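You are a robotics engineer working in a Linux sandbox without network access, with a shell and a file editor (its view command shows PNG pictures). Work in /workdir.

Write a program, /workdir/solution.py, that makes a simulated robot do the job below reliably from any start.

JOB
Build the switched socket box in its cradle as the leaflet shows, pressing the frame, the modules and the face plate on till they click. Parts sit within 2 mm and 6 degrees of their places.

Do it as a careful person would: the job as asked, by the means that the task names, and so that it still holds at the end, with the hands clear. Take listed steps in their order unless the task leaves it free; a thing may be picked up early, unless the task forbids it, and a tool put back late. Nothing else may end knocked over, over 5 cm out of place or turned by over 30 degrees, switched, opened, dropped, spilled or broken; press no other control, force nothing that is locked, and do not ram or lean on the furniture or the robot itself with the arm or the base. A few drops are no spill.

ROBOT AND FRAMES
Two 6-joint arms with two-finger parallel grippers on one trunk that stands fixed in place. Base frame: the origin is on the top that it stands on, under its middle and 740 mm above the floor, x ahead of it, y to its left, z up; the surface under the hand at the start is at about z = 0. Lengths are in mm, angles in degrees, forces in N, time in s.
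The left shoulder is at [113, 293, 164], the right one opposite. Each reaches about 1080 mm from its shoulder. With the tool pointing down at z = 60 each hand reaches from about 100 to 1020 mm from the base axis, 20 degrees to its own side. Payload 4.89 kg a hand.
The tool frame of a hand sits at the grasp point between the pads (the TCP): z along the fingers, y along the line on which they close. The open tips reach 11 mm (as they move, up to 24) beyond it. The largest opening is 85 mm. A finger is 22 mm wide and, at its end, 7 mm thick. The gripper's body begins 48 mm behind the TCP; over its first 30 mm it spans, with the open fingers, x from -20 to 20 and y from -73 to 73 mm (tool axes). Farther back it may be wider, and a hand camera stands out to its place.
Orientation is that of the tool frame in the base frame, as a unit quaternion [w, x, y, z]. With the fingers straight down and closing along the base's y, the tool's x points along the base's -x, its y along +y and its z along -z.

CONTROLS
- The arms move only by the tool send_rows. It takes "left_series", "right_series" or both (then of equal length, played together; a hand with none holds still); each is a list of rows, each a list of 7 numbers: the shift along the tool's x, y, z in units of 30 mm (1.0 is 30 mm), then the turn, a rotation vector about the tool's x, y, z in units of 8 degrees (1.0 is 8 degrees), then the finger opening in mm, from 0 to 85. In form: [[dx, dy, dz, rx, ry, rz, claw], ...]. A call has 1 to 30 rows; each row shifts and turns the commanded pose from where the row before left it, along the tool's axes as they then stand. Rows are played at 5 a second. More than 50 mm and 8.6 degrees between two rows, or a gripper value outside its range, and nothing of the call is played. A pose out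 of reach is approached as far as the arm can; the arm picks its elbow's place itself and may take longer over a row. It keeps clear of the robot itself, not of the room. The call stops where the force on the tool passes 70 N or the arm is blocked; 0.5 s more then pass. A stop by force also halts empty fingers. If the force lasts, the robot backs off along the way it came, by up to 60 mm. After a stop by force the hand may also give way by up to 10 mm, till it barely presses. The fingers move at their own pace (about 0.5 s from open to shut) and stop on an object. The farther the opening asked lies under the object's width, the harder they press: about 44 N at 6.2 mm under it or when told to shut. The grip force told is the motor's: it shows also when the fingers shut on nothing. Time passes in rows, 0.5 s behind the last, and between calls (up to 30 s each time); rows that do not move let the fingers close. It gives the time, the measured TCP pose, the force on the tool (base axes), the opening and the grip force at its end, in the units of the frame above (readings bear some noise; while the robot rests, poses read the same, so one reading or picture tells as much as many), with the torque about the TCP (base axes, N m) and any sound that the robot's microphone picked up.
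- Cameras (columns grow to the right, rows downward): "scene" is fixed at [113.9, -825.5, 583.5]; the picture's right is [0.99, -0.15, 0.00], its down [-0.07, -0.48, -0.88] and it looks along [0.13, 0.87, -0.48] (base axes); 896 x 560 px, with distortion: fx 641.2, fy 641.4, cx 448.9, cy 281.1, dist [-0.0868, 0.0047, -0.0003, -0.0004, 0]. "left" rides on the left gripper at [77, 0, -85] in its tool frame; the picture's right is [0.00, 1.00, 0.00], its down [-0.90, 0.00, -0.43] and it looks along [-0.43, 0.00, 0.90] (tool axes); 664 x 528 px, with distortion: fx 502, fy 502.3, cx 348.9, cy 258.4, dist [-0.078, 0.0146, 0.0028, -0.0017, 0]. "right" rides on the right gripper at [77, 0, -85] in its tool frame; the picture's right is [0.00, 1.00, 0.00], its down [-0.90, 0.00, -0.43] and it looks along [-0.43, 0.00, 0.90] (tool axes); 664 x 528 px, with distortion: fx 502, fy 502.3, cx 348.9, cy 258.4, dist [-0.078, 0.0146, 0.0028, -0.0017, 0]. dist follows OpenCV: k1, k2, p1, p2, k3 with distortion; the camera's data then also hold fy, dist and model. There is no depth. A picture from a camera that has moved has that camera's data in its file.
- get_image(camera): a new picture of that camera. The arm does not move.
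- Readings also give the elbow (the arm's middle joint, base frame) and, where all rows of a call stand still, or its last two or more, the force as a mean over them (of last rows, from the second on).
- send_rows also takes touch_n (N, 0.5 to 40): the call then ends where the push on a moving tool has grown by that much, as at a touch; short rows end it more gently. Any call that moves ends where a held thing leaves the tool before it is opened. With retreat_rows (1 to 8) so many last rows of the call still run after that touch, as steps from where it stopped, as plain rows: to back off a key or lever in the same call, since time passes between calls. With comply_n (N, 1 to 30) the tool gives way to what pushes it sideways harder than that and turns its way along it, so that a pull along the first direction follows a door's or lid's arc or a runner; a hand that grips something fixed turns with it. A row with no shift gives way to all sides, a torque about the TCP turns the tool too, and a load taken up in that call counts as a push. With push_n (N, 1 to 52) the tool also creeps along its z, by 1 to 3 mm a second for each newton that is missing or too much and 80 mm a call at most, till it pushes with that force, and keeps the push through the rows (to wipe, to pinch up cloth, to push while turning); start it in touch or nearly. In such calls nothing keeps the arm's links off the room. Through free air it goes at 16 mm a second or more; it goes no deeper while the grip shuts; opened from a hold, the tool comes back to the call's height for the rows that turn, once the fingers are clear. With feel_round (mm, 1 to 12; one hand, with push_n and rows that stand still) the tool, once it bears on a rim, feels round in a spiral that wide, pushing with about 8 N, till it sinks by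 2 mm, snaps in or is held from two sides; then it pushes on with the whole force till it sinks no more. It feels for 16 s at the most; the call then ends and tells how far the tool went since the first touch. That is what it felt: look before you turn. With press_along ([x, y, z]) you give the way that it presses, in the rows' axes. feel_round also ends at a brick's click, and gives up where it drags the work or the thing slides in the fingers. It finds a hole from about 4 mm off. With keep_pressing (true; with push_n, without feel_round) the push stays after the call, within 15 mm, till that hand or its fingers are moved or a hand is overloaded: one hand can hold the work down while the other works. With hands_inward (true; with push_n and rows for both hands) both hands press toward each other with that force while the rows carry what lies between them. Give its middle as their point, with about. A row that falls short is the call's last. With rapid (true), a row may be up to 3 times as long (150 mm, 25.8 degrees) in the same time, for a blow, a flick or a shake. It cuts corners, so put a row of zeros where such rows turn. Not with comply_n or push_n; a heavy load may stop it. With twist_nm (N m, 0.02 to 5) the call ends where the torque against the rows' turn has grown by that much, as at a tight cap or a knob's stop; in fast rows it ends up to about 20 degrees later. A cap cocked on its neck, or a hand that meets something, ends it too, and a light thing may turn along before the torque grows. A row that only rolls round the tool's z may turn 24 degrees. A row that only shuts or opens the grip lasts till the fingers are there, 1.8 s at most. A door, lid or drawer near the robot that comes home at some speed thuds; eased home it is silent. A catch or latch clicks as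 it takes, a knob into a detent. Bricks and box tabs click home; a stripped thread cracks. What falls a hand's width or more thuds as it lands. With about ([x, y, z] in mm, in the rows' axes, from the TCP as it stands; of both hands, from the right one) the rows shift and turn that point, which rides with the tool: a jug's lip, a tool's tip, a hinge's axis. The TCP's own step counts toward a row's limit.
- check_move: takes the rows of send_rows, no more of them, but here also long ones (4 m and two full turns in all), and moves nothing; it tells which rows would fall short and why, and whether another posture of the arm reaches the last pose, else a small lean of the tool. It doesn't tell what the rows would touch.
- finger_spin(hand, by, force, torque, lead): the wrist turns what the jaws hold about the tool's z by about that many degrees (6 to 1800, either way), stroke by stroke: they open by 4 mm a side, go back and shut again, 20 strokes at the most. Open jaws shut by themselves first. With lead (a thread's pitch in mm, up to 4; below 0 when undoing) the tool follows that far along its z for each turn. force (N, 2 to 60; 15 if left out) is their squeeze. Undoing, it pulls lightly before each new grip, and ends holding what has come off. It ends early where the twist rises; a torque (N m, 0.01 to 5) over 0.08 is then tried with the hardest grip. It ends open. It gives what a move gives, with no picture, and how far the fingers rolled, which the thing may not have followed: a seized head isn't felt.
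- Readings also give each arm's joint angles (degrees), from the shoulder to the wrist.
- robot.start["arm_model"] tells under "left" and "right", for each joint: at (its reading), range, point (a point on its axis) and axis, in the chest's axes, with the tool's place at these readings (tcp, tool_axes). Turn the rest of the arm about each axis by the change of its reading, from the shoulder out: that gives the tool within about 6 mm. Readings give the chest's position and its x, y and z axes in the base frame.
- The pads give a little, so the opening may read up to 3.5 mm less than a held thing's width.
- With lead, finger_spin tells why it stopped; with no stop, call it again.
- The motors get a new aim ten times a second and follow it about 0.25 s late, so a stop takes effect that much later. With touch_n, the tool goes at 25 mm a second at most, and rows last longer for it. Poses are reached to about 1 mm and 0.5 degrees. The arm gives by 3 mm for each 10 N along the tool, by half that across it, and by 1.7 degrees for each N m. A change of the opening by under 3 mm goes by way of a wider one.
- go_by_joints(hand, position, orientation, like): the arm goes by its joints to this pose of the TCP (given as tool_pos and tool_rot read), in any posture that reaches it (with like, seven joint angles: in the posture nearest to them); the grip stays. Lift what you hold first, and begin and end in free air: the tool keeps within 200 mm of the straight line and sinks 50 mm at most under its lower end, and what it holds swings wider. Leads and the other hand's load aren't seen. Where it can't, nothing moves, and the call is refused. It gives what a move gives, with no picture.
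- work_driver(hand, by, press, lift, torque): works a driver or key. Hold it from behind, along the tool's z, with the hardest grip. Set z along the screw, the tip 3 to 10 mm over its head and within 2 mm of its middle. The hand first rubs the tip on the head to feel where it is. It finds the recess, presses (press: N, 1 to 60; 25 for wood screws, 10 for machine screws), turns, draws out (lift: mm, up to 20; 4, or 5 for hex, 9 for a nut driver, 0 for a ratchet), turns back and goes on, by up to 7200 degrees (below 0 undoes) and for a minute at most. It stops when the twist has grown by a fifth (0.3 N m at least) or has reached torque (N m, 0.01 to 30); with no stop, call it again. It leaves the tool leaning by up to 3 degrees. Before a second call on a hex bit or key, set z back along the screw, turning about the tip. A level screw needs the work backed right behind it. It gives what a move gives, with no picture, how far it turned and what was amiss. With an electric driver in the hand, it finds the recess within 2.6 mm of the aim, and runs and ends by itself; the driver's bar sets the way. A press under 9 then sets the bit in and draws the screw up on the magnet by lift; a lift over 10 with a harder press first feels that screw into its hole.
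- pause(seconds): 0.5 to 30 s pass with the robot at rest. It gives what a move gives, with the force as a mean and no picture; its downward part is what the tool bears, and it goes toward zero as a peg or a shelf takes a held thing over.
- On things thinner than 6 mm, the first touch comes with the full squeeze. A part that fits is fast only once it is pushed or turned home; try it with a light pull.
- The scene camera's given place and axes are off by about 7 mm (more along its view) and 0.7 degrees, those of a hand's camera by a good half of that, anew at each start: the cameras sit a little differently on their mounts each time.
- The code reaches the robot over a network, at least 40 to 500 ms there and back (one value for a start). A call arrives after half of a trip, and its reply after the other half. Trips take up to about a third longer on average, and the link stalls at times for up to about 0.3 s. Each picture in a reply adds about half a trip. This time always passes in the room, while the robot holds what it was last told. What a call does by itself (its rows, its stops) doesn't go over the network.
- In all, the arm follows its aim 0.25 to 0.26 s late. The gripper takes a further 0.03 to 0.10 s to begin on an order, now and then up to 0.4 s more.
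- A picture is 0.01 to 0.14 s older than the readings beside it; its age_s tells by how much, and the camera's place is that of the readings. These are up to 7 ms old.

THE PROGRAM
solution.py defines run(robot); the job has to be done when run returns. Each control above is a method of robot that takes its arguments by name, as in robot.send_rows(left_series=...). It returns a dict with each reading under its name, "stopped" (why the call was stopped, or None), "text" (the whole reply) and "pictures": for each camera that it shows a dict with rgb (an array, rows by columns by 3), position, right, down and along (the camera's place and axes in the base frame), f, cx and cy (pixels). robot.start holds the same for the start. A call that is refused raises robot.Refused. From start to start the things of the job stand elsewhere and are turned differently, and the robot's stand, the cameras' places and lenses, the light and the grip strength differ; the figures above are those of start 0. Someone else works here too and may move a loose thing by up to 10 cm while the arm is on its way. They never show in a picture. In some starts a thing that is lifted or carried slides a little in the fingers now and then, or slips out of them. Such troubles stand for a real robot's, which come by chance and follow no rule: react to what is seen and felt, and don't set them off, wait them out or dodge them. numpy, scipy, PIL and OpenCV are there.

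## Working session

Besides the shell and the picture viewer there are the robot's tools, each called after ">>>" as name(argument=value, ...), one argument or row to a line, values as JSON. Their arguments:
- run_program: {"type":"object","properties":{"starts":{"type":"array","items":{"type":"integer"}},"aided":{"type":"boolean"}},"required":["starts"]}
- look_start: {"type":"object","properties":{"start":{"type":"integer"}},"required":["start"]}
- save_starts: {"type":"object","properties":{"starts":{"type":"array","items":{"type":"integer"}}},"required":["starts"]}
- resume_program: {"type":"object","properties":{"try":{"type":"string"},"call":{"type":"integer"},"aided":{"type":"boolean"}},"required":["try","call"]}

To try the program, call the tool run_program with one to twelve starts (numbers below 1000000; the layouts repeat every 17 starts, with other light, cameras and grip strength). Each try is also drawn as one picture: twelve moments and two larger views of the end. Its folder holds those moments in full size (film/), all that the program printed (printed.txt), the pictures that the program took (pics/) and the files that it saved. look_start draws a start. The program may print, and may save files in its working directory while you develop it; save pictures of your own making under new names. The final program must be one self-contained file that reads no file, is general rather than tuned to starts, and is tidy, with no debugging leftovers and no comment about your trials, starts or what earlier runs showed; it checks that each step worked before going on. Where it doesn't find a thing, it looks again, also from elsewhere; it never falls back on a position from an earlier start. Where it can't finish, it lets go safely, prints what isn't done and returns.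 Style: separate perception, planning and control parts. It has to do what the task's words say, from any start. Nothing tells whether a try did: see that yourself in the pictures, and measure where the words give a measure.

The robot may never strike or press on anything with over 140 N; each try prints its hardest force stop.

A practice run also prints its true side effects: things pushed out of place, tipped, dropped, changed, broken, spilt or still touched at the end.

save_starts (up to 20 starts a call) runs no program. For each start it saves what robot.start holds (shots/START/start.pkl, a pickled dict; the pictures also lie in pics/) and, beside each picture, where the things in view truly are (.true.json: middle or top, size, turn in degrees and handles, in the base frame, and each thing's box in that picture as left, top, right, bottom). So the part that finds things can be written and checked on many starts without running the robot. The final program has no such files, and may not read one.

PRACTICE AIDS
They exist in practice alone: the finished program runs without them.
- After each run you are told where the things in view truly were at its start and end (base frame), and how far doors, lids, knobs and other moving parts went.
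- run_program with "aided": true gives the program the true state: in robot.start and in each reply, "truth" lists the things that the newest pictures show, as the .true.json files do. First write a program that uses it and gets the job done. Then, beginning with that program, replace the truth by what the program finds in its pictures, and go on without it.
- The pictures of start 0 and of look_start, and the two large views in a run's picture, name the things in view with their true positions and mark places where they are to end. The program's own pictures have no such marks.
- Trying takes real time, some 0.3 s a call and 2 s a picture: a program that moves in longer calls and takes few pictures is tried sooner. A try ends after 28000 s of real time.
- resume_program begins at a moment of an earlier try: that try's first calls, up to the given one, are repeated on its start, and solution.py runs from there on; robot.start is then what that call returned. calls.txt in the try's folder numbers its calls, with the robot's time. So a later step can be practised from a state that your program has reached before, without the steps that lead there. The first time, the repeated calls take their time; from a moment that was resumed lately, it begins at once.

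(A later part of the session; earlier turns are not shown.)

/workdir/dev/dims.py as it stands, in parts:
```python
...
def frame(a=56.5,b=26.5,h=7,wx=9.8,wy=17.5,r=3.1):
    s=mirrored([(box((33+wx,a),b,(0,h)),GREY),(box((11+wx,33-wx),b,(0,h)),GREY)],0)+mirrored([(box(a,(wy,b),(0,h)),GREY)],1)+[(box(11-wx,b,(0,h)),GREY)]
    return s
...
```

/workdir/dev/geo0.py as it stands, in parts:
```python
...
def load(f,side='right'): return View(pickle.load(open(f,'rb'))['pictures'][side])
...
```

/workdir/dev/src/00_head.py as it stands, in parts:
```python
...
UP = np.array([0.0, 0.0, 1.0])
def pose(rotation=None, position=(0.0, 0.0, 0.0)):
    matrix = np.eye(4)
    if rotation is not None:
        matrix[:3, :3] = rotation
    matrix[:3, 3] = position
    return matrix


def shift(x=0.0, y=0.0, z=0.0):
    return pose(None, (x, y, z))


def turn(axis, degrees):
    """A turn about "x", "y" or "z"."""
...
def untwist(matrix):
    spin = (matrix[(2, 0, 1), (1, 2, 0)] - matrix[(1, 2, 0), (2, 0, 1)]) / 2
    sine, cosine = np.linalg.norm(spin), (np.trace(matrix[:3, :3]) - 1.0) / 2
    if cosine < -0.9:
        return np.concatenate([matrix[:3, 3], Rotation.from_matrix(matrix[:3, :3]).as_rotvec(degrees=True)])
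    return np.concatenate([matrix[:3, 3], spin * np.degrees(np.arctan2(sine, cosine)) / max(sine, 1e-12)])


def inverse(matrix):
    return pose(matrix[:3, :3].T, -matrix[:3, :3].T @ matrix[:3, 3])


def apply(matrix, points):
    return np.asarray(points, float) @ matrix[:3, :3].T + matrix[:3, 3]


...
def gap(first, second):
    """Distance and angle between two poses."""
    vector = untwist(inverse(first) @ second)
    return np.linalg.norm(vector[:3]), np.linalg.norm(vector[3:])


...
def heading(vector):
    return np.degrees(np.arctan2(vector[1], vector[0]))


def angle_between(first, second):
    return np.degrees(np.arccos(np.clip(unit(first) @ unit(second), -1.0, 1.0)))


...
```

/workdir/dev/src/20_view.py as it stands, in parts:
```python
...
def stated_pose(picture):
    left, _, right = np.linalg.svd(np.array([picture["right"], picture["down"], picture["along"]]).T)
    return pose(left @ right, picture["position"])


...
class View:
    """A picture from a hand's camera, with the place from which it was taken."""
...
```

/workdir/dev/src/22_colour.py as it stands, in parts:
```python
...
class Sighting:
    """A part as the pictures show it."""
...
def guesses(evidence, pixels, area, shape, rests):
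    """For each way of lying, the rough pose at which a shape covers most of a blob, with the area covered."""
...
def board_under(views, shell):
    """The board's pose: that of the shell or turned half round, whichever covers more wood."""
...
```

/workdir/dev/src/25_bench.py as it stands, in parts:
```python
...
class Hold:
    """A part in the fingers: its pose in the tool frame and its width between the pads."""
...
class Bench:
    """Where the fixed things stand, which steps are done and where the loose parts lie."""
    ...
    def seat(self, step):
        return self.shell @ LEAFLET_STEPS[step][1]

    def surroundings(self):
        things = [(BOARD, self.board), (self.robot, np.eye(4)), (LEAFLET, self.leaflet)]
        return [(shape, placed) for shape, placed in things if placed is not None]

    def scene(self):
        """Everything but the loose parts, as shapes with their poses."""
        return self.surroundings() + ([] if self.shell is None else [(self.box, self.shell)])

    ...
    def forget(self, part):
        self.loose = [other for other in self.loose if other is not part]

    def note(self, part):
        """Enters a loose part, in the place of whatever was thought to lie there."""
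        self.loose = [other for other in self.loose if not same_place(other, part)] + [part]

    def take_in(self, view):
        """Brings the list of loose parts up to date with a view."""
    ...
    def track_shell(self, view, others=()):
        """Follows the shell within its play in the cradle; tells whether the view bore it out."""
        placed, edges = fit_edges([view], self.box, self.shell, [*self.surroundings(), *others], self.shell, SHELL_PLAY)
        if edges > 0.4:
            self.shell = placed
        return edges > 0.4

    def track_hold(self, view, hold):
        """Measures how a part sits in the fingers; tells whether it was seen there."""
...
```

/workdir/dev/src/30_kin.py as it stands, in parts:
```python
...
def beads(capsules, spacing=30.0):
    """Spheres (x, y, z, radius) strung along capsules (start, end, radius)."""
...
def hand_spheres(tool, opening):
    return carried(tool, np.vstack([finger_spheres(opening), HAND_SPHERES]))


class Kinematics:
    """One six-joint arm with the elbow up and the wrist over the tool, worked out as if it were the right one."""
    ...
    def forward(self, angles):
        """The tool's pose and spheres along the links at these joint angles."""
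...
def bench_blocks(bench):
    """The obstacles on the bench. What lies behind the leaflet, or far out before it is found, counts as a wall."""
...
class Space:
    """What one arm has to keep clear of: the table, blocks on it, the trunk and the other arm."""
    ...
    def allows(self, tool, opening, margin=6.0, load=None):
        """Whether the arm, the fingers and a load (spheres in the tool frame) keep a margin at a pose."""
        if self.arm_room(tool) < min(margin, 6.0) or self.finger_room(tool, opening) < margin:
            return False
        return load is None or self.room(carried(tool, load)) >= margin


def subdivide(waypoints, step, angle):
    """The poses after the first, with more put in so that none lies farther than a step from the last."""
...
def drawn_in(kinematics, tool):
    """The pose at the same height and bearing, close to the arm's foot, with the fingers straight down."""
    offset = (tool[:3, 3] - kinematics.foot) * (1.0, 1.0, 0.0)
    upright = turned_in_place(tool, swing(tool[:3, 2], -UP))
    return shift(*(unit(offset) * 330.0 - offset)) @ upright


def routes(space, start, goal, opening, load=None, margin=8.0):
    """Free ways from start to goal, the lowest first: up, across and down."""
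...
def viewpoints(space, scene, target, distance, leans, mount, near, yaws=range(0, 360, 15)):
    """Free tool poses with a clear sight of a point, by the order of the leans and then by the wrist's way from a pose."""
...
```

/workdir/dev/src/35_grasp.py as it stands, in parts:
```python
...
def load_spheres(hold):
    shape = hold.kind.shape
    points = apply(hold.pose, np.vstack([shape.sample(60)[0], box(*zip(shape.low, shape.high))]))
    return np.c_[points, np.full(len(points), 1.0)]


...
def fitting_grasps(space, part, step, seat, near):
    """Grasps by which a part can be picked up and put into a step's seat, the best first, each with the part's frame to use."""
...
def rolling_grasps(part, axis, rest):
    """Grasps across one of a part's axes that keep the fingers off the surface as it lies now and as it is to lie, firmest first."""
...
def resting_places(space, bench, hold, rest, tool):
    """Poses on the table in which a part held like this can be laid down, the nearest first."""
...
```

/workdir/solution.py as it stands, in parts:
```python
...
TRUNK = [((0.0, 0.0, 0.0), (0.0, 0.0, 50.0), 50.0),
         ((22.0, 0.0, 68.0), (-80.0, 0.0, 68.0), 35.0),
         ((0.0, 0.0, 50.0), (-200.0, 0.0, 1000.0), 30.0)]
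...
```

```bash
cd /workdir; cat dev/src/40_control.py dev/exp1.py dev/lib.py
```

```text
# ======================================================================================
# Control
# ======================================================================================

class Setback(Exception):
    """A step that went wrong and may be tried again."""


class Arm:
    """One arm: keeps track of its aim and its readings, moves it and takes its pictures."""

    def __init__(self, robot, side):
        self.robot, self.side = robot, side
        self.kinematics = Kinematics(robot.start["arm_model"][side], np.array(robot.start["chest position"]))
        self.sounds = []
        self.read(robot.start)
        self.aim = self.tool
        self.claw = 85.0
        self.camera_fix = np.eye(4)
        self.calibrated = False
        self.mounts = [untwist(inverse(CAMERA_IN_TOOL) @ inverse(self.tool) @ stated_pose(robot.start["pictures"][side]))]

    def read(self, reply):
        w, x, y, z = reply[self.side + "_tool_rot"]
        self.tool = pose(Rotation.from_quat((x, y, z, w)).as_matrix(), reply[self.side + "_tool_pos"])
        self.opening = reply[self.side + "_opening"]
        self.grip_force = reply[self.side + "_grasp_force"]
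        self.force = np.array(reply.get(self.side + "_mean force", reply[self.side + "_contact_force"]))
        self.stopped = reply["stopped"]
        self.sounds += [line for line in reply["text"].splitlines() if line.startswith(("sound", "heard"))]
        self.reply = reply

    @property
    def mount(self):
        """The camera's calibrated pose in the tool frame."""
        return CAMERA_IN_TOOL @ twist(np.mean(self.mounts, axis=0)) @ self.camera_fix

    def spheres(self):
        angles = self.kinematics.joints(self.tool)
        if angles is None:
            joints = self.reply[self.side + "_joint angles"]
            angles = np.array(joints[:2] + joints[3:])
        return np.vstack([self.kinematics.forward(angles)[1], hand_spheres(self.tool, 85.0)[::4]])

    def rows(self, path):
        steps = [untwist(inverse(start) @ end) for start, end in zip([self.aim] + path, path)]
        return [[*map(float, step[:3] / 30.0), *map(float, step[3:] / 8.0), float(self.claw)] for step in steps]

    def follow(self, waypoints, step=45.0, rest=1, **options):
        """Moves through the waypoints and rests some rows; tells whether the last one was reached."""
        path = subdivide([self.aim] + list(waypoints), step, 8.0)
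        path += [(path or [self.aim])[-1]] * max(rest, 0 if path else 1)
        for first in range(0, len(path), 30):
            stretch = path[first:first + 30]
            self.read(self.robot.send_rows(**{self.side + "_series": self.rows(stretch)}, **options))
            distance, angle = gap(self.tool, stretch[-1])
            if self.stopped:
                self.aim = min(subdivide([self.aim] + stretch, 0.25, 0.5) + [self.aim], key=lambda aim: sum(gap(aim, self.tool)))
                if gap(self.aim, self.tool)[0] > 4.0:
                    self.aim = self.tool
                return False
            if (distance > 14.0 or angle > 4.0) and np.linalg.norm(self.force) < 10.0:
                self.aim = self.tool
                return False
            self.aim = stretch[-1]
        return True

    def reaches(self, waypoints):
        """Asks the robot whether it can go through the waypoints."""
        path = subdivide([self.aim] + list(waypoints), 200.0, 30.0)
        if not path:
            return True
        if len(path) > 30:
            path = [path[i] for i in np.linspace(0, len(path) - 1, 30).round().astype(int)]
        return "fall short" not in self.robot.check_move(**{self.side + "_series": self.rows(path)})["text"]

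    def set_claw(self, opening):
        self.claw = float(np.clip(opening, 0.0, 85.0))
        self.follow([], rest=2)

    def look(self):
        picture = self.robot.get_image(camera=self.side)["pictures"][self.side]
        self.mounts.append(untwist(inverse(CAMERA_IN_TOOL) @ inverse(self.tool) @ stated_pose(picture)))
        return View(picture, self.camera_fix, self.tool, self.opening)

import pickle
def stated_pose(p):
    u,_,v=np.linalg.svd(np.array([p['right'],p['down'],p['along']]).T); return pose(u@v,p['position'])
def View(*a): return a
def run(robot):
    np.set_printoptions(precision=1,suppress=True)
    arms={s:Arm(robot,s) for s in ('left','right')}
    data=[]; last={}
    def note(o): last['t']=o['truth']
    note(robot.start); T0=robot.start['truth']
    def space(a):
        o=arms['left' if a.side=='right' else 'right']
        bl=[Block(shift(500+330+385,0,0),np.array([500,2000,2000.]))]
        t=[t for t in T0 if t['name']=='socket leaflet'][0]; bl.append(Block(shift(*t['centre'][:2],0)@turn('z',t['yaw']+90)@shift(-97)@turn('y',35)@shift(60,0,160),np.array([60,215,165.])))
        return Space(a.kinematics,bl+[Block(shift(0,0,0),np.array([2000,2000,50.]))],np.vstack([beads(TRUNK),o.spheres()]))
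    def go(a,goal):
        sp=space(a)
        if not sp.allows(goal,a.claw,3): return False
        for path in routes(sp,a.aim,goal,a.claw,margin=3):
            if a.reaches(path):
                ok=a.follow(path)
                if not ok: print('short',a.side,a.stopped,a.tool[:3,3],goal[:3,3])
                return ok
        print('no route',a.side,np.round(goal[:3,3])); return False
    def snap(a,tag):
        o=robot.get_image(camera=a.side); note(o)
        data.append(dict(tag=tag,side=a.side,pic=dict(o['pictures'][a.side]),truth=o['truth'],tool=a.tool,opening=a.opening))
        pickle.dump(data,open('data.pkl','wb'))
    def settle(a,goal):
        for i in range(4):
            d,an=gap(goal,a.tool)
            if d<.55 and an<.35: break
            a.follow([goal@inverse(a.tool)@a.aim])
        print('  settle',i,untwist(inverse(goal)@a.tool))
    def park(a): print('park',go(a,a.kinematics.forward(np.array([-120,-5,90,85,90,-30.]))[0]))
    for a in arms.values(): a.follow([shift(z=380-a.aim[2,3])@a.aim])
    park(arms['right']); a=arms['left']
    sh=[t for t in T0 if t['name']=='socket back shell'][0]; S=shift(*sh['centre'][:2],9)@turn('z',-90)
    for d,yaw,lean in ((200,-90,25),(180,-90,45),(200,0,25),(200,0,0),(200,70,25)):
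        if go(a,viewpoint(sh['centre'],d,yaw,lean)): snap(a,'shell')
    parts={}
    for t in T0: parts.setdefault(t['name'],[]).append(t)
    # name, seat, height of top for grip, depth, closing axis yaw, width, entry
    steps=[('green terminal block',shift(0,0,2.5),14.2,7,0,14,6),('black cord entry',shift(-28,-28.8,12),18,7,0,8,18),('black cord entry',shift(28,-28.8,12),18,7,0,8,18),
      ('grey mounting frame',shift(0,0,30),7,5,0,53,8)]+[(n,shift(x,0,19),27,7,0,40,19) for n,x in (('red switch module',-11),('red switch module',11),('outlet module',-33),('outlet module',33))]+[('face plate',shift(0,0,30),15,9,0,60,19)]
    for name,seat,top,depth,_,w,entry in steps:
        t=parts[name].pop(0); print('==',name)
        for _ in range(2):
            for yaw in (0,-90,90,180):
                if go(a,viewpoint(t['centre'],190,yaw,25)): snap(a,'look '+name); break
            t=min([u for u in last['t'] if u['name']==name],key=lambda u:np.linalg.norm(np.subtract(u['centre'],t['centre'])))
        P=shift(*t['centre'][:2],t['foot_top_z'][0])@turn('z',t['yaw'])
        off=np.sign(seat[0,3])*2.5 if 'module' in name else 0
        for flip in (0,180):
            g=shift(off,0,top-depth+tip_depth(w))@turn('z',90+90)@TOOL_DOWN
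            Pp=P@turn('z',flip)
            g=shift(off,0,top-depth+tip_depth(w))@TOOL_DOWN
            if flip==0: g0=g
            a.claw=min(85,w+16)
            if go(a,shift(z=55)@Pp@g): break
        else: print('cannot'); break
        a.follow([shift(z=15)@Pp@g]); settle(a,shift(z=15)@Pp@g); snap(a,'pregrasp '+name)
        a.follow([shift(z=-15)@a.aim],step=5,touch_n=8); print('  at',untwist(inverse(Pp@g)@a.tool),a.stopped)
        a.set_claw(max(w-8,0)); print('  grip',a.opening,a.grip_force,a.force)
        g=inverse(Pp)@a.tool; g[1,3]=0; g[:3,:3]=TOOL_DOWN[:3,:3]
        a.follow([shift(z=70)@a.aim]); snap(a,'held '+name)
        G=S@seat@g
        if not go(a,shift(z=entry+45)@G): print('cannot carry'); break
        a.follow([shift(z=entry+6)@G]); settle(a,shift(z=entry+3)@G); snap(a,'hover '+name)
        a.follow([shift(z=-entry-6)@a.aim],step=2,touch_n=4)
        print('  touch',untwist(inverse(G)@a.tool),a.force,bool(a.stopped),a.sounds); snap(a,'touch '+name)
        for i in range(14):
            a.follow([shift(z=-1)@a.aim],rest=2)
            ex=[l for l in a.reply['text'].splitlines() if 'click' in l or 'sound' in l or 'mic' in l]
            print('   ',np.round(untwist(inverse(G)@a.tool)[:3],2),a.force,ex, [k for k in a.reply if 'sound' in k])
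            if a.force[2]>(35 if top!=18 and 'term' not in name else 14): break
        snap(a,'pressed '+name)
        a.follow([shift(z=a.force[2]*.3-.5)@a.aim]); a.set_claw(w+8); a.follow([shift(z=60)@a.aim]); a.set_claw(85)
        go(a,viewpoint(sh['centre'],200,0,25)); snap(a,'after '+name)
        print('  now',[(u['centre'],u['yaw'],u['tilt'],u['foot_top_z']) for u in last['t'] if u['name']==name])
        go(a,viewpoint(sh['centre'],190,-90,40)); snap(a,'after '+name)
import os; os.environ["OPENBLAS_NUM_THREADS"]="1"
import pickle,glob,time,sys,os
_d=os.path.dirname(os.path.abspath(__file__))
for _f in sorted(glob.glob(_d+'/src/*.py')): exec(compile(open(_f).read(),_f,'exec'))
np.set_printoptions(precision=2,suppress=True,linewidth=200)
def mkview(x,fix=np.eye(4)): return View(x['pic'],fix,x['tool'],x['opening'])
def draw(v,shape,P,scene=(),S=3,pad=12,im=None):
    c=Contour(v,shape,P,list(scene)); px=v.project(apply(P,c.points)); c.search(P,1.5)
    al=v.project(apply(P,shape.corners)); lo=np.maximum(al.min(0)-pad,0).astype(int); hi=np.minimum(al.max(0)+pad,v.size).astype(int)
    im=cv2.resize(v.rgb[lo[1]:hi[1],lo[0]:hi[0]].clip(0,255).astype(np.uint8),None,fx=S,fy=S,interpolation=cv2.INTER_CUBIC)
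    ms=c.misses(inverse(v.pose)@P)
    for p,w,m in zip(px,c.weights,ms): cv2.circle(im,tuple(int(round(q)) for q in ((p-lo+.5)*S-.5)),1,(255,255,0) if w>.3 and abs(m)<1 else (255,0,255),-1)
    return im
def sheet(ims,W=1700,f='/tmp/a.png'):
    rows=[[]]
    for im in ims:
        if sum(i.shape[1] for i in rows[-1])+im.shape[1]>W and rows[-1]: rows.append([])
        rows[-1].append(im[:,:W])
    out=np.zeros((sum(max(i.shape[0] for i in r) for r in rows),W,3),np.uint8); y=0
    for r in rows:
        x=0
        for i in r: out[y:y+i.shape[0],x:x+i.shape[1]]=i; x+=i.shape[1]
        y+=max(i.shape[0] for i in r)
    cv2.imwrite(f,out[...,::-1])
def ortho(v,M,z,ext,res,axes=(0,1,2)):
    xs=np.arange(ext[0],ext[1],1/res); ys=np.arange(ext[3],ext[2],-1/res)
    X,Y=np.meshgrid(xs,ys); P=np.zeros(X.shape+(3,)); P[...,axes[0]]=X;P[...,axes[1]]=Y;P[...,axes[2]]=z
    im=v.colours(v.project(apply(M,P))).clip(0,255).astype(np.uint8); big=10 if res>3 else 50
    for x in range(int(np.ceil(ext[0])),int(ext[1])):
        if res<=3 and x%10: continue
        c=int(round((x-ext[0])*res)); L=14 if x%big==0 else 9 if x%5==0 else 4
        cv2.line(im,(c,0),(c,L),(255,255,0))
        if x%big==0 and c<im.shape[1]: cv2.putText(im,str(x),(c-8,28),0,.4,(255,255,0)); im[30::6,c]=(255,0,255)
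    for y in range(int(np.ceil(ext[2])),int(ext[3])):
        if res<=3 and y%10: continue
        c=int(round((ext[3]-y)*res)); L=14 if y%big==0 else 9 if y%5==0 else 4
        cv2.line(im,(0,c),(L,c),(255,255,0))
        if y%big==0 and c<im.shape[0]: cv2.putText(im,str(y),(16,c+4),0,.4,(255,255,0)); im[c,40::6]=(255,0,255)
    return im
def datasets(): return sorted(glob.glob(_d+'/../runs/00[79]*/data.pkl'))+[_d+'/../runs/010_start5/data.pkl']
NAME={'green terminal block':TERMINAL,'black cord entry':ENTRY,'grey mounting frame':FRAME,'red switch module':SWITCH,'outlet module':OUTLET,'face plate':PLATE}
def truepose(t,dz=0):
    k=NAME[t['name']]; return shift(*t['centre'][:2],t['foot_top_z'][0]+dz)@turn('z',t['yaw'])
```

```bash
cd /workdir; ls; ls runs runs/010_start5 | head -60; cat dev/v8.py dev/v9.py dev/two.sh; python3 - <<'E'
import pickle
d=pickle.load(open('shots/5/start.pkl','rb'))
for k,v in d.items():
    if k in('pictures','arm_model','truth','text'): print(k,type(v)); continue
    print(k,v)
d=pickle.load(open('runs/010_start5/data.pkl','rb'))
print([ (x['tag']) for x in d])
print(d[0]['truth'][0]); print({k:(v if k!='rgb' else 0) for k,v in d[0]['pic'].items()})
E
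```

```text
dev
pics
runs
shots
solution.py
start0
runs:
002_start0
003_start0
004_start5
005_start5
006_start5
007_start17
007_start27
008_start27
009_start18
009_start21
009_start23
009_start26
009_start28
009_start29
009_start32
009_start33
009_start44
010_start5

runs/010_start5:
calls.txt
data.pkl
film
film.png
pics
printed.txt
solution.py
from lib import *
cal=pickle.load(open('cal.pkl','rb')); mode=sys.argv[1]; part=int(sys.argv[2]); res=[]
def leaflet(D):
    t=[t for x in D for t in x['truth'] if 'leaflet' in t['name']][0]
    return (Shape([(slab([(0,0),(193,0),(186,265),(0,3)],(-212,212)),UNKNOWN)],30),shift(*t['centre'][:2],0)@turn('z',t['yaw']+90)@shift(-97))
for f in datasets()[:-1][part::2]:
    D=pickle.load(open(f,'rb')); LF=leaflet(D)
    for i,x in enumerate(D):
        if (f,x['side']) not in cal or (x['tag']=='survey')!=(mode=='s') or x['tag']=='shell': continue
        fix,S=cal[f,x['side']]; v=mkview(x,fix); dz=S[2,3]-9; v.pose=shift(z=-dz)@v.pose; v.fingers=(v.fingers[0],shift(z=-dz)@v.tool); S=shift(z=-dz)@S
        t0=time.time(); ok=lambda p:p[0]>-60 and np.hypot(p[0]-60,abs(p[1])-420)>90 and abs(p[1])<520
        F=find_parts(v,[(BOARD,S),(SHELL,S),LF],KINDS,ok); dt=time.time()-t0; ev=Evidence(v,[]); used=set()
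        for t in x['truth']:
            if t['name'] not in NAME: continue
            k=NAME[t['name']]; p=v.project(t['centre']); 
            j=min(range(len(F)),key=lambda j:np.linalg.norm(F[j].middle-t['centre'])) if F else None
            e=np.linalg.norm(F[j].middle-t['centre']) if F else 99
            if e<15: used.add(j)
            mg=max(t['size'])*.55*500/np.linalg.norm(v.origin-t['centre'])
            if not v.inside(p,mg) or p[1]>365-mg: continue
            s=F[j] if e<15 else None; ye=(heading(s.pose[:3,0])-t['yaw']+90)%180-90 if s and t['tilt']<30 else 0
            good=bool(s and s.kind is k and abs(s.tilt-t['tilt'])<12 and e<4 and abs(ye)<6)
            res.append((k.name,good,e,s.colours if s else 0,s.edges if s else 0,dt))
            if not good: print('BAD',f[-16:-9],i,k.name,t['centre'],t['tilt'],s and (s.kind.name,round(s.tilt),round(e,1),round(ye),round(s.colours,2),round(s.edges,2)))
        for j,s in enumerate(F):
            if j not in used and s.merit>.8: print('FALSE',f[-16:-9],i,s.kind.name,s.middle.round(),round(s.tilt),round(s.colours,2),round(s.edges,2))
for k in KINDS:
    r=np.array([a[1:] for a in res if a[0]==k.name],float); g=r[r[:,0]>0]
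    if len(g): print(k.name,len(r),len(g),'err',np.percentile(g[:,1],[50,100]),'col',np.percentile(g[:,2],[0,50]),'edge',np.percentile(g[:,3],[0,50]),'t',r[:,4].mean().round(1))
# two-view inspection on close-up pairs
from lib import *
cal=pickle.load(open('cal.pkl','rb')); part=int(sys.argv[2]); res=[]; ims=[]
def leaflet(D):
    t=[t for x in D for t in x['truth'] if 'leaflet' in t['name']][0]
    return (Shape([(slab([(0,0),(193,0),(186,265),(0,3)],(-212,212)),UNKNOWN)],30),shift(*t['centre'][:2],0)@turn('z',t['yaw']+90)@shift(-97))
for f in datasets()[:-1][part::2]:
    D=pickle.load(open(f,'rb')); LF=leaflet(D)
    for i,(x,y) in enumerate(zip(D,D[1:])):
        name=x['tag']
        if name not in NAME or y['tag']!=name or x['side']!=y['side'] or (f,x['side']) not in cal: continue
        fix,S=cal[f,x['side']]; dz=S[2,3]-9; S=shift(z=-dz)@S; V=[mkview(z,fix) for z in (x,y)]
        for v in V: v.pose=shift(z=-dz)@v.pose; v.fingers=(v.fingers[0],shift(z=-dz)@v.tool)
        ts=[min([t for t in z['truth'] if t['name']==name] or [dict(centre=[0,0,999])],key=lambda t:np.linalg.norm(v.project(t['centre'])-v.centre)) for z,v in zip((x,y),V)]
        if ts[0]!=ts[1] or 'tilt' not in ts[0]: continue
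        t=ts[0]; sc=[(BOARD,S),(SHELL,S),LF]; t0=time.time()
        E=[Evidence(v,sc) for v in V]; C=[]
        for e in E:
            B=[b for b in blobs(e) if np.linalg.norm(b[0]-e.view.project(t['centre']),axis=1).min()<(70 if t['size'][0]>100 else 15)]
            if B: C+=identify(e,*B[0],KINDS)[:3]
        R=[measure(E,c.kind,c.pose,sg) for c in C for sg in (LYING_STILL,LYING_ASKEW)]
        if not R: print('NONE',f[-16:-9],i,name,t['centre']); continue
        st=max(R[::2],key=lambda s:s.merit); ak=max(R[1::2],key=lambda s:s.merit); s=ak if ak.merit>st.merit+.08 else st
        riv=max([r.merit for r in R if r.kind is not s.kind or angle_between(r.pose[:3,2],s.pose[:3,2])>45] or [0])
        e=np.linalg.norm(s.middle-t['centre']); ye=(heading(s.pose[:3,0])-t['yaw']+90)%180-90 if t['tilt']<30 else 0
        good=s.kind is NAME[name] and abs(s.tilt-t['tilt'])<3 and e<2.5 and abs(ye)<2
        if not good or t['tilt'] or s.merit-riv<.05: print('ok ' if good else 'BAD',f[-16:-9],i,name[:9],t['tilt'],'->',s.kind.name,'%.1f e%.1f y%.1f c%.2f e%.2f askew+%.2f lead %.2f'%(s.tilt,e,ye,s.colours,s.edges,ak.merit-st.merit,s.merit-riv))
        if not good: ims+=[draw(v,s.kind.shape,s.pose,sc,S=2 if t['size'][0]<100 else 1) for v in V]
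        res.append((NAME[name].name,good,e,s.colours,s.edges,ak.merit-st.merit if not t['tilt'] else 0,abs(ak.tilt-t['tilt']),time.time()-t0))
for k in KINDS:
    r=np.array([a[1:] for a in res if a[0]==k.name],float); g=r[r[:,0]>0]
    if len(g): print(k.name,len(r),len(g),'err',np.percentile(g[:,1],[50,100]),'col',np.percentile(g[:,2],[0,50]),'edge',np.percentile(g[:,3],[0,50]),'askew gain',g[:,4].max().round(2),'tilt err',np.percentile(g[:,5],[50,100]),'t',r[:,6].mean().round(1))
if ims: sheet(ims,f='/tmp/%s.png'%'ab'[part])
(python3 $1 $2 0 > /tmp/o0 2>&1 & python3 $1 $2 1 > /tmp/o1 2>&1; wait); cat /tmp/o0 /tmp/o1 | sed 's/np.float64//g' | cut -c1-200
stopped None
text <class 'str'>
clock 0.0
left_tool_pos [521.8, 206.0, 305.9]
left_tool_rot [0.0, 0.0, 1.0, 0.0]
left_contact_force [0.5, -0.1, 0.3]
left_wrist_torque [0.0, -0.04, 0.02]
left_opening 85.1
left_grasp_force 0.0
left_joint angles [9.6, 0.2, 0.0, 95.9, 96.0, 90.0, 9.6]
left_elbow [61.8, 410.8, 591.6]
right_tool_pos [533.3, -174.5, 326.5]
right_tool_rot [0.0, 0.0, 1.0, 0.0]
right_contact_force [-0.1, -0.3, -0.8]
right_wrist_torque [-0.02, 0.0, 0.04]
right_opening 85.3
right_grasp_force 0.0
right_joint angles [12.9, 3.3, 0.0, 89.6, 92.9, 90.0, 12.9]
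right_elbow [82.9, -404.7, 588.6]
chest position [-0.0, -0.0, 164.0]
chest axes [[1.0, 0.0, 0.0], [0.0, 1.0, 0.0], [0.0, 0.0, 1.0]]
pictures <class 'dict'>
arm_model <class 'dict'>
['shell', 'shell', 'shell', 'shell', 'shell', 'look green terminal block', 'look green terminal block', 'pregrasp green terminal block', 'held green terminal block', 'hover green terminal block', 'touch green terminal block', 'pressed green terminal block', 'after green terminal block', 'after green terminal block', 'look black cord entry', 'look black cord entry', 'pregrasp black cord entry', 'held black cord entry', 'hover black cord entry', 'touch black cord entry', 'pressed black cord entry', 'after black cord entry', 'after black cord entry', 'look black cord entry', 'look black cord entry', 'pregrasp black cord entry', 'held black cord entry', 'hover black cord entry', 'touch black cord entry', 'pressed black cord entry', 'after black cord entry', 'after black cord entry', 'look grey mounting frame', 'look grey mounting frame', 'pregrasp grey mounting frame', 'held grey mounting frame', 'hover grey mounting frame', 'touch grey mounting frame', 'pressed grey mounting frame', 'after grey mounting frame', 'after grey mounting frame', 'look red switch module', 'look red switch module', 'pregrasp red switch module', 'held red switch module', 'hover red switch module', 'touch red switch module', 'pressed red switch module', 'after red switch module', 'after red switch module', 'look red switch module', 'look red switch module', 'pregrasp red switch module', 'held red switch module', 'hover red switch module', 'touch red switch module', 'pressed red switch module', 'after red switch module', 'after red switch module', 'look outlet module', 'look outlet module', 'pregrasp outlet module', 'held outlet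 module', 'hover outlet module', 'touch outlet module', 'pressed outlet module', 'after outlet module', 'after outlet module', 'look outlet module', 'look outlet module', 'pregrasp outlet module', 'held outlet module', 'hover outlet module', 'touch outlet module', 'pressed outlet module', 'after outlet module', 'after outlet module', 'look face plate', 'look face plate', 'pregrasp face plate', 'held face plate', 'hover face plate', 'touch face plate', 'pressed face plate', 'after face plate', 'after face plate']
{'name': 'green terminal block', 'centre': [344.0, 123.0, 17.0], 'size': [34.0, 14.0, 15.0], 'yaw': 76.0, 'tilt': 0, 'foot_top_z': [9.0, 24.0]}
{'position': array([283.9, 158.8, 207.6]), 'right': array([ 1.    ,  0.0017, -0.0024]), 'down': array([ 0.0026, -0.9063,  0.4227]), 'along': array([-0.0014, -0.4227, -0.9063]), 'f': 502.0, 'cx': 348.9, 'cy': 258.4, 'fy': 502.3, 'dist': array([-0.078 ,  0.0146,  0.0028, -0.0017,  0.    ]), 'model': 'radial', 'age_s': 0.053, 'rgb': 0}
```

View /workdir/start0/pics/000_scene.png

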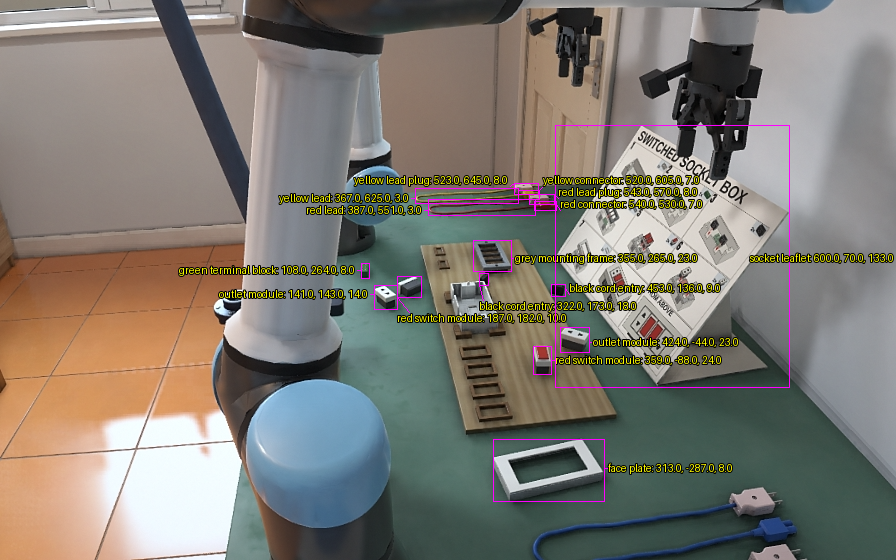

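```bash
cd /workdir/dev; df -h /workdir | tail -1; rm -f feat.npy pix.npy
cat > src/40_control.py <<'E'


# ======================================================================================
# Control: one arm
# ======================================================================================

class Setback(Exception):
    """Something went wrong that may be tried again."""


class Arm:
    """One arm: keeps track of its aim and its readings, moves it and takes its pictures."""

    def __init__(self, robot, side):
        self.robot, self.side = robot, side
        self.kinematics = Kinematics(robot.start["arm_model"][side], np.array(robot.start["chest position"]))
        self.camera_fix, self.height_fix, self.calibrated = np.eye(4), np.eye(4), False
        self.snaps = 0
        self.read(robot.start)
        self.aim, self.claw = self.tool, 85.0
        self.stated_mount = inverse(self.tool) @ stated_pose(robot.start["pictures"][side])

    def read(self, reply):
        w, x, y, z = reply[self.side + "_tool_rot"]
        self.tool = self.height_fix @ pose(Rotation.from_quat((x, y, z, w)).as_matrix(), reply[self.side + "_tool_pos"])
        self.joints = np.delete(reply[self.side + "_joint angles"], 2)
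        self.opening = reply[self.side + "_opening"]
        self.force = np.array(reply[self.side + "_contact_force"])
        self.stopped = reply["stopped"]
        self.snaps += any("snap" in line or "click" in line for line in reply["text"].splitlines() if line.startswith("heard"))

    @property
    def mount(self):
        """The camera's true pose in the tool frame."""
        return self.stated_mount @ self.camera_fix

    def correct(self, camera_fix, rise):
        """Takes over a calibration: the camera's offset on its mount, and how much higher the arm is than it reads."""
        self.camera_fix, self.calibrated = camera_fix, True
        self.height_fix, self.tool, self.aim = (shift(z=rise) @ matrix for matrix in (self.height_fix, self.tool, self.aim))

    def rows(self, path):
        steps = [untwist(inverse(start) @ end) for start, end in zip([self.aim] + path, path)]
        return [[*map(float, step[:3] / 30.0), *map(float, step[3:] / 8.0), float(self.claw)] for step in steps]

    def follow(self, waypoints, step=45.0, rest=1, **options):
        """Moves through the waypoints and rests some rows; tells whether the last one was reached."""
        path = subdivide([self.aim, *waypoints], step, 8.0)
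        path += [(path or [self.aim])[-1]] * rest
        for first in range(0, len(path), 30):
            stretch = path[first:first + 30]
            self.read(self.robot.send_rows(**{self.side + "_series": self.rows(stretch)}, **options))
            distance, angle = gap(self.tool, stretch[-1])
            if self.stopped or distance > 14.0 or angle > 4.0:
                nearest = min([self.aim] + subdivide([self.aim] + stretch, 0.5, 0.5), key=lambda aim: sum(gap(aim, self.tool)))
                self.aim = nearest if gap(nearest, self.tool)[0] < 4.0 else self.tool
                return False
            self.aim = stretch[-1]
        return True

    def go(self, goal, **options):
        """Moves straight to a pose by the way that the readings show to be left."""
        return self.follow([goal @ inverse(self.tool) @ self.aim], **options)

    def settle(self, goal, **options):
        """Moves straight to a pose and corrects till the hand stands there; tells whether nothing stopped it."""
        for _ in range(5):
            distance, angle = gap(goal, self.tool)
            if distance < 0.55 and angle < 0.35:
                break
            if not self.go(goal, **options):
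                return False
        return True

    def lift(self, height, **options):
        return self.follow([shift(z=height) @ self.aim], **options)

    def can_follow(self, waypoints):
        """Asks the robot whether it can go through the waypoints."""
        path = subdivide([self.aim, *waypoints], 200.0, 30.0) or [self.aim]
        path = [path[i] for i in np.linspace(0, len(path) - 1, min(len(path), 30)).round().astype(int)]
        return "fall short" not in self.robot.check_move(**{self.side + "_series": self.rows(path)})["text"]

    def set_claw(self, opening):
        self.claw = float(np.clip(opening, 0.0, 85.0))
        self.follow([], rest=3)

    def look(self):
        picture = self.robot.get_image(camera=self.side)["pictures"][self.side]
        return View(picture, self.height_fix @ stated_pose(picture), self.camera_fix, self.tool, self.opening)
E
cat > src/45_hands.py <<'E'


# ======================================================================================
# Control: both hands and what they can do
# ======================================================================================

PARKED = np.array([-120.0, -5.0, 90.0, 85.0, 90.0, -30.0])
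SQUEEZE = 12.0
HOVER = 22.0
GUARD = {"step": 5.0, "touch_n": 6.0}
NUDGES = [(0.0, 0.0), (0.0, 0.0), (0.0, 0.9), (0.0, -0.9), (0.9, 0.0), (-0.9, 0.0), (0.0, 1.7), (0.0, -1.7), (1.7, 0.0), (-1.7, 0.0)]


class Hands:
    """Both arms, of which one works while the other waits out of its way."""

    def __init__(self, robot):
        self.arm, self.other = Arm(robot, "left"), Arm(robot, "right")
        self.bench = Bench([arm.kinematics.foot for arm in (self.arm, self.other)])
        self.hold = None

    def space(self, arm=None):
        """The space of the working arm, or that of the other one once they have changed over."""
        arm = arm or self.arm
        idle, joints = (self.other, self.other.joints) if arm is self.arm else (self.arm, PARKED)
        tool, links = idle.kinematics.forward(joints)
        return Space(arm.kinematics, bench_blocks(self.bench), np.vstack([beads(TRUNK), links, hand_spheres(tool, 85.0)[::4]]))

    def outline(self, opening):
        """The fingers' opening and the load that a move has to leave room for."""
        return (opening, None) if self.hold is None else (self.hold.width, load_spheres(self.hold))

    def travel(self, goal, opening=85.0):
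        """Takes the hand to a pose through free air; tells whether there was a way."""
        arm = self.arm
        if gap(arm.aim, arm.tool)[0] > 2.5:
            arm.aim = arm.tool
        for path in itertools.islice(routes(self.space(), arm.aim, goal, *self.outline(opening)), 4):
            if arm.can_follow(path):
                if self.hold is None:
                    arm.claw = opening
                if not arm.follow(path, step=45.0 if self.hold is None else 30.0):
                    raise Setback("the hand was stopped on its way")
                return True
        return False

    def approach(self, goal, way, opening=85.0):
        """Takes the hand to a pose in close quarters, the last stretch gently along a direction; tells whether there was a way."""
        space = self.space()
        stages = (shift(*(-back * way)) @ goal for back in np.arange(0.0, 90.0, 8.0))
        entry = next((stage for stage in stages if space.allows(stage, *self.outline(opening), margin=9.0)), None)
        if entry is None or not self.travel(entry, opening):
            return False
        if not (self.arm.settle(entry) and self.arm.settle(goal, **GUARD)):
            raise Setback("the hand met something on its way in")
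        return True

    def rise(self):
        """Lifts the hand out of close quarters."""
        arm, space = self.arm, self.space()
        heights = np.arange(0.0, 100.0, 8.0)
        clear = (height for height in heights if space.allows(shift(z=height) @ arm.tool, *self.outline(85.0), margin=12.0))
        height = next(clear, 60.0)
        if height and not arm.lift(height, step=10.0) and self.hold is not None:
            raise Setback("the part did not come along")

    def draw_in(self):
        """Takes both hands up and back from wherever they start, and parks one."""
        for arm in (self.arm, self.other):
            raised = shift(z=max(390.0 - arm.aim[2, 3], 0.0)) @ arm.aim
            arm.follow([raised, drawn_in(arm.kinematics, raised)])
        self.change_over()

    def change_over(self):
        """Parks the working arm and takes the other."""
        if not self.travel(self.arm.kinematics.forward(PARKED)[0]):
            raise Setback("the arm found no way to its parking place")
        self.arm, self.other = self.other, self.arm

    def look_at(self, target, distance, leans, yaws=range(0, 360, 15)):
        """A view of a point from a distance, or None if the hand has no place for it."""
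        tools = viewpoints(self.space(), self.bench.scene(), target, distance, leans, self.arm.mount, self.arm.tool, yaws)
        return self.arm.look() if any(map(self.travel, itertools.islice(tools, 5))) else None

    def look_around(self, target, distance):
        """Up to two views of a point from different sides."""
        first = self.look_at(target, distance, (30.0, 15.0, 45.0))
        if first is None:
            return []
        yaw = heading(first.pose[:3, 2])
        second = (self.look_at(target, distance, (40.0, 25.0), yaw + np.array([-110.0, -90.0, -70.0, 70.0, 90.0, 110.0]))
                  or self.look_at(target, distance + 30.0, (45.0, 5.0), yaw + np.array([-45.0, -20.0, 0.0, 20.0, 45.0])))
        return [first] if second is None else [first, second]

    def grips(self):
        return self.hold is not None and abs(self.arm.opening - self.hold.width) < 3.6

    def watch_hold(self):
        """Measures how the part sits in the fingers now, and gives the view."""
        if not self.grips():
            raise Setback(f"the {self.hold.kind.name} is no longer in the fingers")
        view = self.arm.look()
        self.bench.track_hold(view, self.hold)
        return view

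    def pick(self, part, grasp):
        """Picks a part up; tells whether there was a way to it."""
        arm, goal = self.arm, part.pose @ grasp.pose
        if not self.approach(goal @ shift(z=-APPROACH), goal[:3, 2], grasp.gape):
            return False
        part.inspected = False
        if not self.bench.track_part(arm.look(), part):
            raise Setback(f"the {part.kind.name} no longer lies where it was seen")
        goal = part.pose @ grasp.pose
        if not (arm.settle(goal @ shift(z=-APPROACH), **GUARD) and arm.settle(goal, **GUARD)):
            raise Setback(f"the fingers met something at the {part.kind.name}")
        arm.set_claw(grasp.width - SQUEEZE)
        if abs(arm.opening - grasp.width) > 3.0:
            arm.set_claw(grasp.gape)
            raise Setback(f"the fingers did not close on the {part.kind.name}")
        self.hold = Hold(part.kind, inverse(grasp.pose) @ turn("z", grasp.flip), grasp.width)
        self.bench.forget(part)
        self.rise()
        self.watch_hold()
        return True

    def let_go(self, clearance):
        """Takes the load off the hand, opens the fingers by a clearance and lifts them away."""
        arm, width = self.arm, self.hold.width
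        if arm.force[2] > 4.0:
            arm.lift(0.3 * (arm.force[2] - 2.0), step=2.0)
        arm.set_claw(width + clearance)
        self.hold = None
        self.rise()

    def lay_down(self, rest):
        """Lays the held part on a free spot in one of its ways of lying."""
        arm, hold = self.arm, self.hold
        for place in itertools.islice(resting_places(self.space(), self.bench, hold, rest, arm.tool), 12):
            if self.approach(shift(z=12.0) @ place @ inverse(hold.pose), -UP):
                self.watch_hold()
                arm.settle(shift(z=5.0) @ place @ inverse(hold.pose), **GUARD)
                arm.lift(-12.0, step=1.5, touch_n=3.0)
                self.bench.note(Sighting(hold.kind, place, 0.5, 0.5, 1.0, 0.0))
                return self.let_go(2 * RELEASE_GAP)
        raise Setback(f"there is no place to lay the {hold.kind.name}")

    def over_seat(self, step, height, nudge=(0.0, 0.0)):
        """The tool's pose with the held part at a height over a step's seat."""
        return self.bench.seat(step) @ shift(*nudge, height) @ inverse(self.hold.pose)

    def line_up(self, step, height, nudge):
        """Brings the held part to a height over its seat and corrects by sight till it stands there."""
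        for _ in range(3):
            if not self.arm.settle(self.over_seat(step, height, nudge), **GUARD):
                self.arm.lift(4.0)
            view = self.watch_hold()
            self.bench.track_shell(view, [(self.hold.kind.shape, view.tool @ self.hold.pose)])
            if gap(self.over_seat(step, height, nudge), self.arm.tool)[0] < 1.2:
                break
        self.arm.settle(self.over_seat(step, height, nudge), **GUARD)

    def insert(self, step):
        """Puts the held part into a step's seat and presses it on; tells whether it clicked."""
        arm, kind, snaps = self.arm, self.hold.kind, self.arm.snaps
        if not self.approach(self.over_seat(step, kind.lead_in + HOVER), -UP):
            raise Setback(f"there is no way to the box with the {kind.name}")
        self.watch_hold()
        for nudge in NUDGES:
            self.line_up(step, kind.lead_in + 3.5, nudge)
            arm.lift(-kind.lead_in - 8.0, step=2.0, touch_n=5.0)
            if arm.snaps > snaps or arm.tool[2, 3] - self.over_seat(step, 0.0)[2, 3] < kind.entered:
                break
            arm.go(self.over_seat(step, kind.lead_in + 3.5), step=4.0)
        else:
            raise Setback(f"the {kind.name} does not go into its place")
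        if self.grips():
            arm.go(self.over_seat(step, -7.0), step=1.5, touch_n=16.0 if kind.snaps else 3.0)
        self.let_go(RELEASE_GAP)
        return arm.snaps > snaps

    def press(self, step):
        """Presses a part that lies in its place home with the finger tips; tells whether it clicked or went all the way."""
        arm, kind, snaps = self.arm, LEAFLET_STEPS[step][0], self.arm.snaps
        for goal in pressing_poses(self.space(), step, self.bench.seat(step), arm.tool):
            if self.approach(shift(z=kind.lead_in + 6.0) @ goal, -UP, kind.press_opening):
                arm.go(shift(z=-12.0) @ goal, step=1.5, touch_n=26.0 if kind.snaps else 8.0)
                home = arm.snaps > snaps or abs(arm.tool[2, 3] - goal[2, 3]) < 1.2 and arm.force[2] > 5.0
                arm.lift(25.0, step=10.0)
                self.rise()
                return home
        raise Setback(f"there is no way to press on the {kind.name}")

    def come_free(self):
        """Gets the hand empty and into free air, whatever went before."""
        if self.hold is not None and not self.grips():
            self.bench.hints.append(apply(self.arm.tool @ self.hold.pose, self.hold.kind.shape.middle) * (1.0, 1.0, 0.0))
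            self.hold = None
        self.rise()
        if self.hold is not None:
            placed = self.arm.tool @ self.hold.pose
            rests = [rest @ turn("z", flip) for rest in self.hold.kind.rests for flip in (0.0, 180.0)]
            self.lay_down(min(rests, key=lambda rest: angle_between(rest[2, :3], placed[2, :3])))

    def withdraw(self):
        """Sets down what may still be held, right where it is, and takes the hand away from the work."""
        if self.grips():
            self.arm.lift(-self.arm.tool[2, 3], step=5.0, touch_n=3.0)
            self.let_go(RELEASE_GAP)
        self.hold = None
        self.rise()
        if not self.travel(drawn_in(self.arm.kinematics, shift(z=300.0 - self.arm.aim[2, 3]) @ self.arm.aim)):
            self.arm.lift(max(200.0 - self.arm.aim[2, 3], 0.0))
E
cat > src/50_job.py <<'E'


# ======================================================================================
# The job
# ======================================================================================

CLOSE = 190.0
OVERVIEW = [((x, y, 0.0), 430.0) for x, ys in ((370.0, (0.0, 280.0)), (140.0, (280.0, 0.0, -280.0)), (370.0, (-280.0,))) for y in ys]
COMBING = [((x, side * y, 0.0), 310.0) for x, side in ((440.0, 1.0), (250.0, -1.0), (60.0, 1.0)) for y in np.arange(-450.0, 451.0, 180.0)]
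CALIBRATION_VIEWS = [(0.0, 25.0), (0.0, 0.0), (75.0, 25.0), (75.0, 45.0), (-75.0, 25.0), (-75.0, 45.0)]
SETBACKS_PER_STEP = 10


class Job:
    """Works through the leaflet's steps. After a setback it takes the work up again where it stands."""

    def __init__(self, robot):
        self.hands = Hands(robot)
        self.bench = self.hands.bench
        self.started = False
        self.begun = set()

    def next_step(self):
        return next((step for step in range(len(LEAFLET_STEPS)) if step not in self.bench.done), None)

    def proceed(self):
        if not self.started:
            self.hands.draw_in()
            self.started = True
        self.hands.come_free()
        if self.bench.shell is None:
            self.get_bearings()
        while (step := self.next_step()) is not None:
            if step in self.begun:
                self.secure(step)
            elif LEAFLET_STEPS[step][0] is not FRAME or self.inner_parts_in_place(step):
                self.fetch(step)
                self.begun.add(step)
                if self.hands.insert(step):
                    self.bench.done.add(step)

    def seek(self, find, spots):
        """Looks at one spot after the other till a view shows what is sought."""
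        for target, distance in spots:
            view = self.hands.look_at(target, distance, (10.0, 25.0), (0.0,)) or self.hands.look_at(target, distance, (10.0, 25.0, 40.0))
            if view is not None and (found := find(view)) is not None:
                return found
        return None

    def get_bearings(self):
        """Finds the leaflet, the shell and the loose parts."""
        bench = self.bench
        bench.leaflet = self.seek(find_leaflet, [((440.0, y, 0.0), 480.0) for y in (0.0, 180.0, -180.0)])
        shell = self.seek(find_shell, [((280.0, 0.0, 0.0), 380.0)] + OVERVIEW)
        if shell is None:
            raise Setback("the back shell is not to be seen")
        views = self.calibrate([shell, shell @ turn("z", 180.0)])
        bench.board = board_under(views, bench.shell)
        self.seek(bench.take_in, OVERVIEW)

    def calibrate(self, guesses):
        """Finds the shell's exact pose and the working camera's place on its mount from views all round it."""
        arm, bench = self.hands.arm, self.bench
        target = apply(guesses[0], SHELL.shape.middle)
        views = [self.hands.look_at(target, 205.0, (lean,), (yaw, yaw - 15.0, yaw + 15.0)) for yaw, lean in CALIBRATION_VIEWS]
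        views = [view for view in views if view is not None]
        camera_fix, shell = survey_box(views, bench.box, guesses, bench.surroundings(), arm.camera_fix)
        if shell is None:
            raise Setback("the back shell could not be measured")
        rise = BOARD_THICKNESS - shell[2, 3]
        arm.correct(camera_fix, rise)
        bench.shell = shift(z=rise) @ shell
        return views

    def change_over(self):
        self.hands.change_over()
        if not self.hands.arm.calibrated:
            self.calibrate([self.bench.shell])

    def inspect(self, part):
        """Takes a close look at a part, with the other hand if need be."""
        distance = CLOSE + 0.5 * part.kind.shape.half[0]
        views = self.hands.look_around(part.middle, distance)
        if not views:
            self.change_over()
            views = self.hands.look_around(part.middle, distance) or self.hands.look_around(part.middle, distance + 100.0)
        self.bench.examine(views, part)

    def locate(self, kind):
        """A part of a kind, or a lying module that may be one, as it is seen from close by."""
        bench = self.bench
        for _ in range(10):
            spots = [(hint, 300.0) for hint in reversed(bench.hints)] + OVERVIEW + COMBING
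            part = bench.likeliest(kind) or self.seek(lambda view: bench.take_in(view) or bench.likeliest(kind), spots)
            if part is None:
                self.change_over()
                break
            if part.inspected:
                bench.hints.clear()
                return part
            self.inspect(part)
        raise Setback(f"no {kind.name} is to be found")

    def fetch(self, step):
        """Gets a step's part into a hand, after turning it upright or moving it to a free spot if it has to be."""
        hands, kind = self.hands, LEAFLET_STEPS[step][0]
        for _ in range(5):
            part = self.locate(kind)
            if part.kind is kind and part.tilt < 42.0:
                if self.pick(part, lambda arm: fitting_grasps(hands.space(arm), part, step, self.bench.seat(step), arm.tool)):
                    return
            grasp = self.pick(part, lambda arm: rolling_grasps(hands.space(arm), self.bench, part))
            if grasp is None:
                part.inspected = False
                part.failures += 1
                raise Setback(f"there is no way to take hold of the {part.kind.name}")
            hands.lay_down(grasp.rest)
        raise Setback(f"the {kind.name} does not come to stand upright")

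    def pick(self, part, grasps_of):
        """Picks a part up by the first grasp that either hand can get to; gives that grasp, or None."""
        for arm in (self.hands.arm, self.hands.other):
            for grasp in itertools.islice(grasps_of(arm), 6):
                if arm is not self.hands.arm:
                    self.change_over()
                if self.hands.pick(part, grasp):
                    return grasp
        return None

    def box_views(self, step):
        views = self.hands.look_around(apply(self.bench.seat(step), LEAFLET_STEPS[step][0].shape.middle), CLOSE)
        if not views:
            raise Setback("there is no place from which to look at the box")
        self.bench.track_shell(views[-1])
        return views

    def secure(self, step):
        """Looks whether a step's part lies in its place and presses it home if it is not yet."""
        bench, kind = self.bench, LEAFLET_STEPS[step][0]
        views = self.box_views(step)
        state = bench.state_of(views, step)
        if state == ENTERED or state == SEATED and kind.snaps:
            home = self.hands.press(step)
            views = self.box_views(step)
            state = SEATED if home and kind.snaps else bench.state_of(views, step)
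            if state == SEATED and kind.snaps and not home:
                raise Setback(f"the {kind.name} has not clicked")
        if state == SEATED:
            bench.done.add(step)
            return
        self.begun.discard(step)
        for view in views:
            bench.take_in(view)
        raise Setback(f"the {kind.name} is not in its place")

    def inner_parts_in_place(self, step):
        """Checks the parts that the frame is to cover; those that have come out of place count as not done."""
        views = self.box_views(step)
        self.bench.done -= {earlier for earlier in range(step) if self.bench.state_of(views, earlier) != SEATED}
        return self.next_step() == step


def run(robot):
    job, setbacks = Job(robot), [0] * len(LEAFLET_STEPS)
    while (step := job.next_step()) is not None and setbacks[step] < SETBACKS_PER_STEP:
        try:
            job.proceed()
        except (Setback, robot.Refused) as setback:
            print(f"Setback: {setback}.")
            setbacks[job.next_step() or 0] += 1
    try:
        job.hands.withdraw()
    except (Setback, robot.Refused) as setback:
        print(f"The hand is not clear: {setback}.")
    missing = [kind.name for step, (kind, _) in enumerate(LEAFLET_STEPS) if step not in job.bench.done]
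    print("Not fitted: " + ", ".join(missing) + "." if missing else "The socket box is built.")
E
grep -n "stopped\|Stopped" ../runs/010_start5/calls.txt | head -5; head -30 ../runs/010_start5/calls.txt; ls ../runs/010_start5/pics | head
```

```text
/dev/vda        252G  2.4G   79G   3% /
1 1.2 s send_rows
2 2.4 s send_rows
3 2.6 s check_move
4 8.0 s send_rows
5 8.1 s check_move
6 13.1 s send_rows
7 13.2 s get_image
8 13.3 s check_move
9 14.9 s send_rows
10 14.9 s get_image
11 15.1 s check_move
12 19.1 s send_rows
13 19.2 s get_image
14 19.3 s check_move
15 21.1 s send_rows
16 21.2 s get_image
17 21.3 s check_move
18 24.7 s send_rows
19 24.8 s get_image
20 24.9 s check_move
21 28.3 s send_rows
22 28.4 s get_image
23 28.5 s check_move
24 29.7 s send_rows
25 29.8 s get_image
26 29.9 s check_move
27 32.9 s send_rows
28 33.9 s send_rows
29 34.9 s send_rows
30 35.9 s send_rows
000_left.json
000_left.png
000_right.json
000_right.png
000_scene.json
000_scene.png
009_left.json
009_left.png
012_left.json
012_left.png
```

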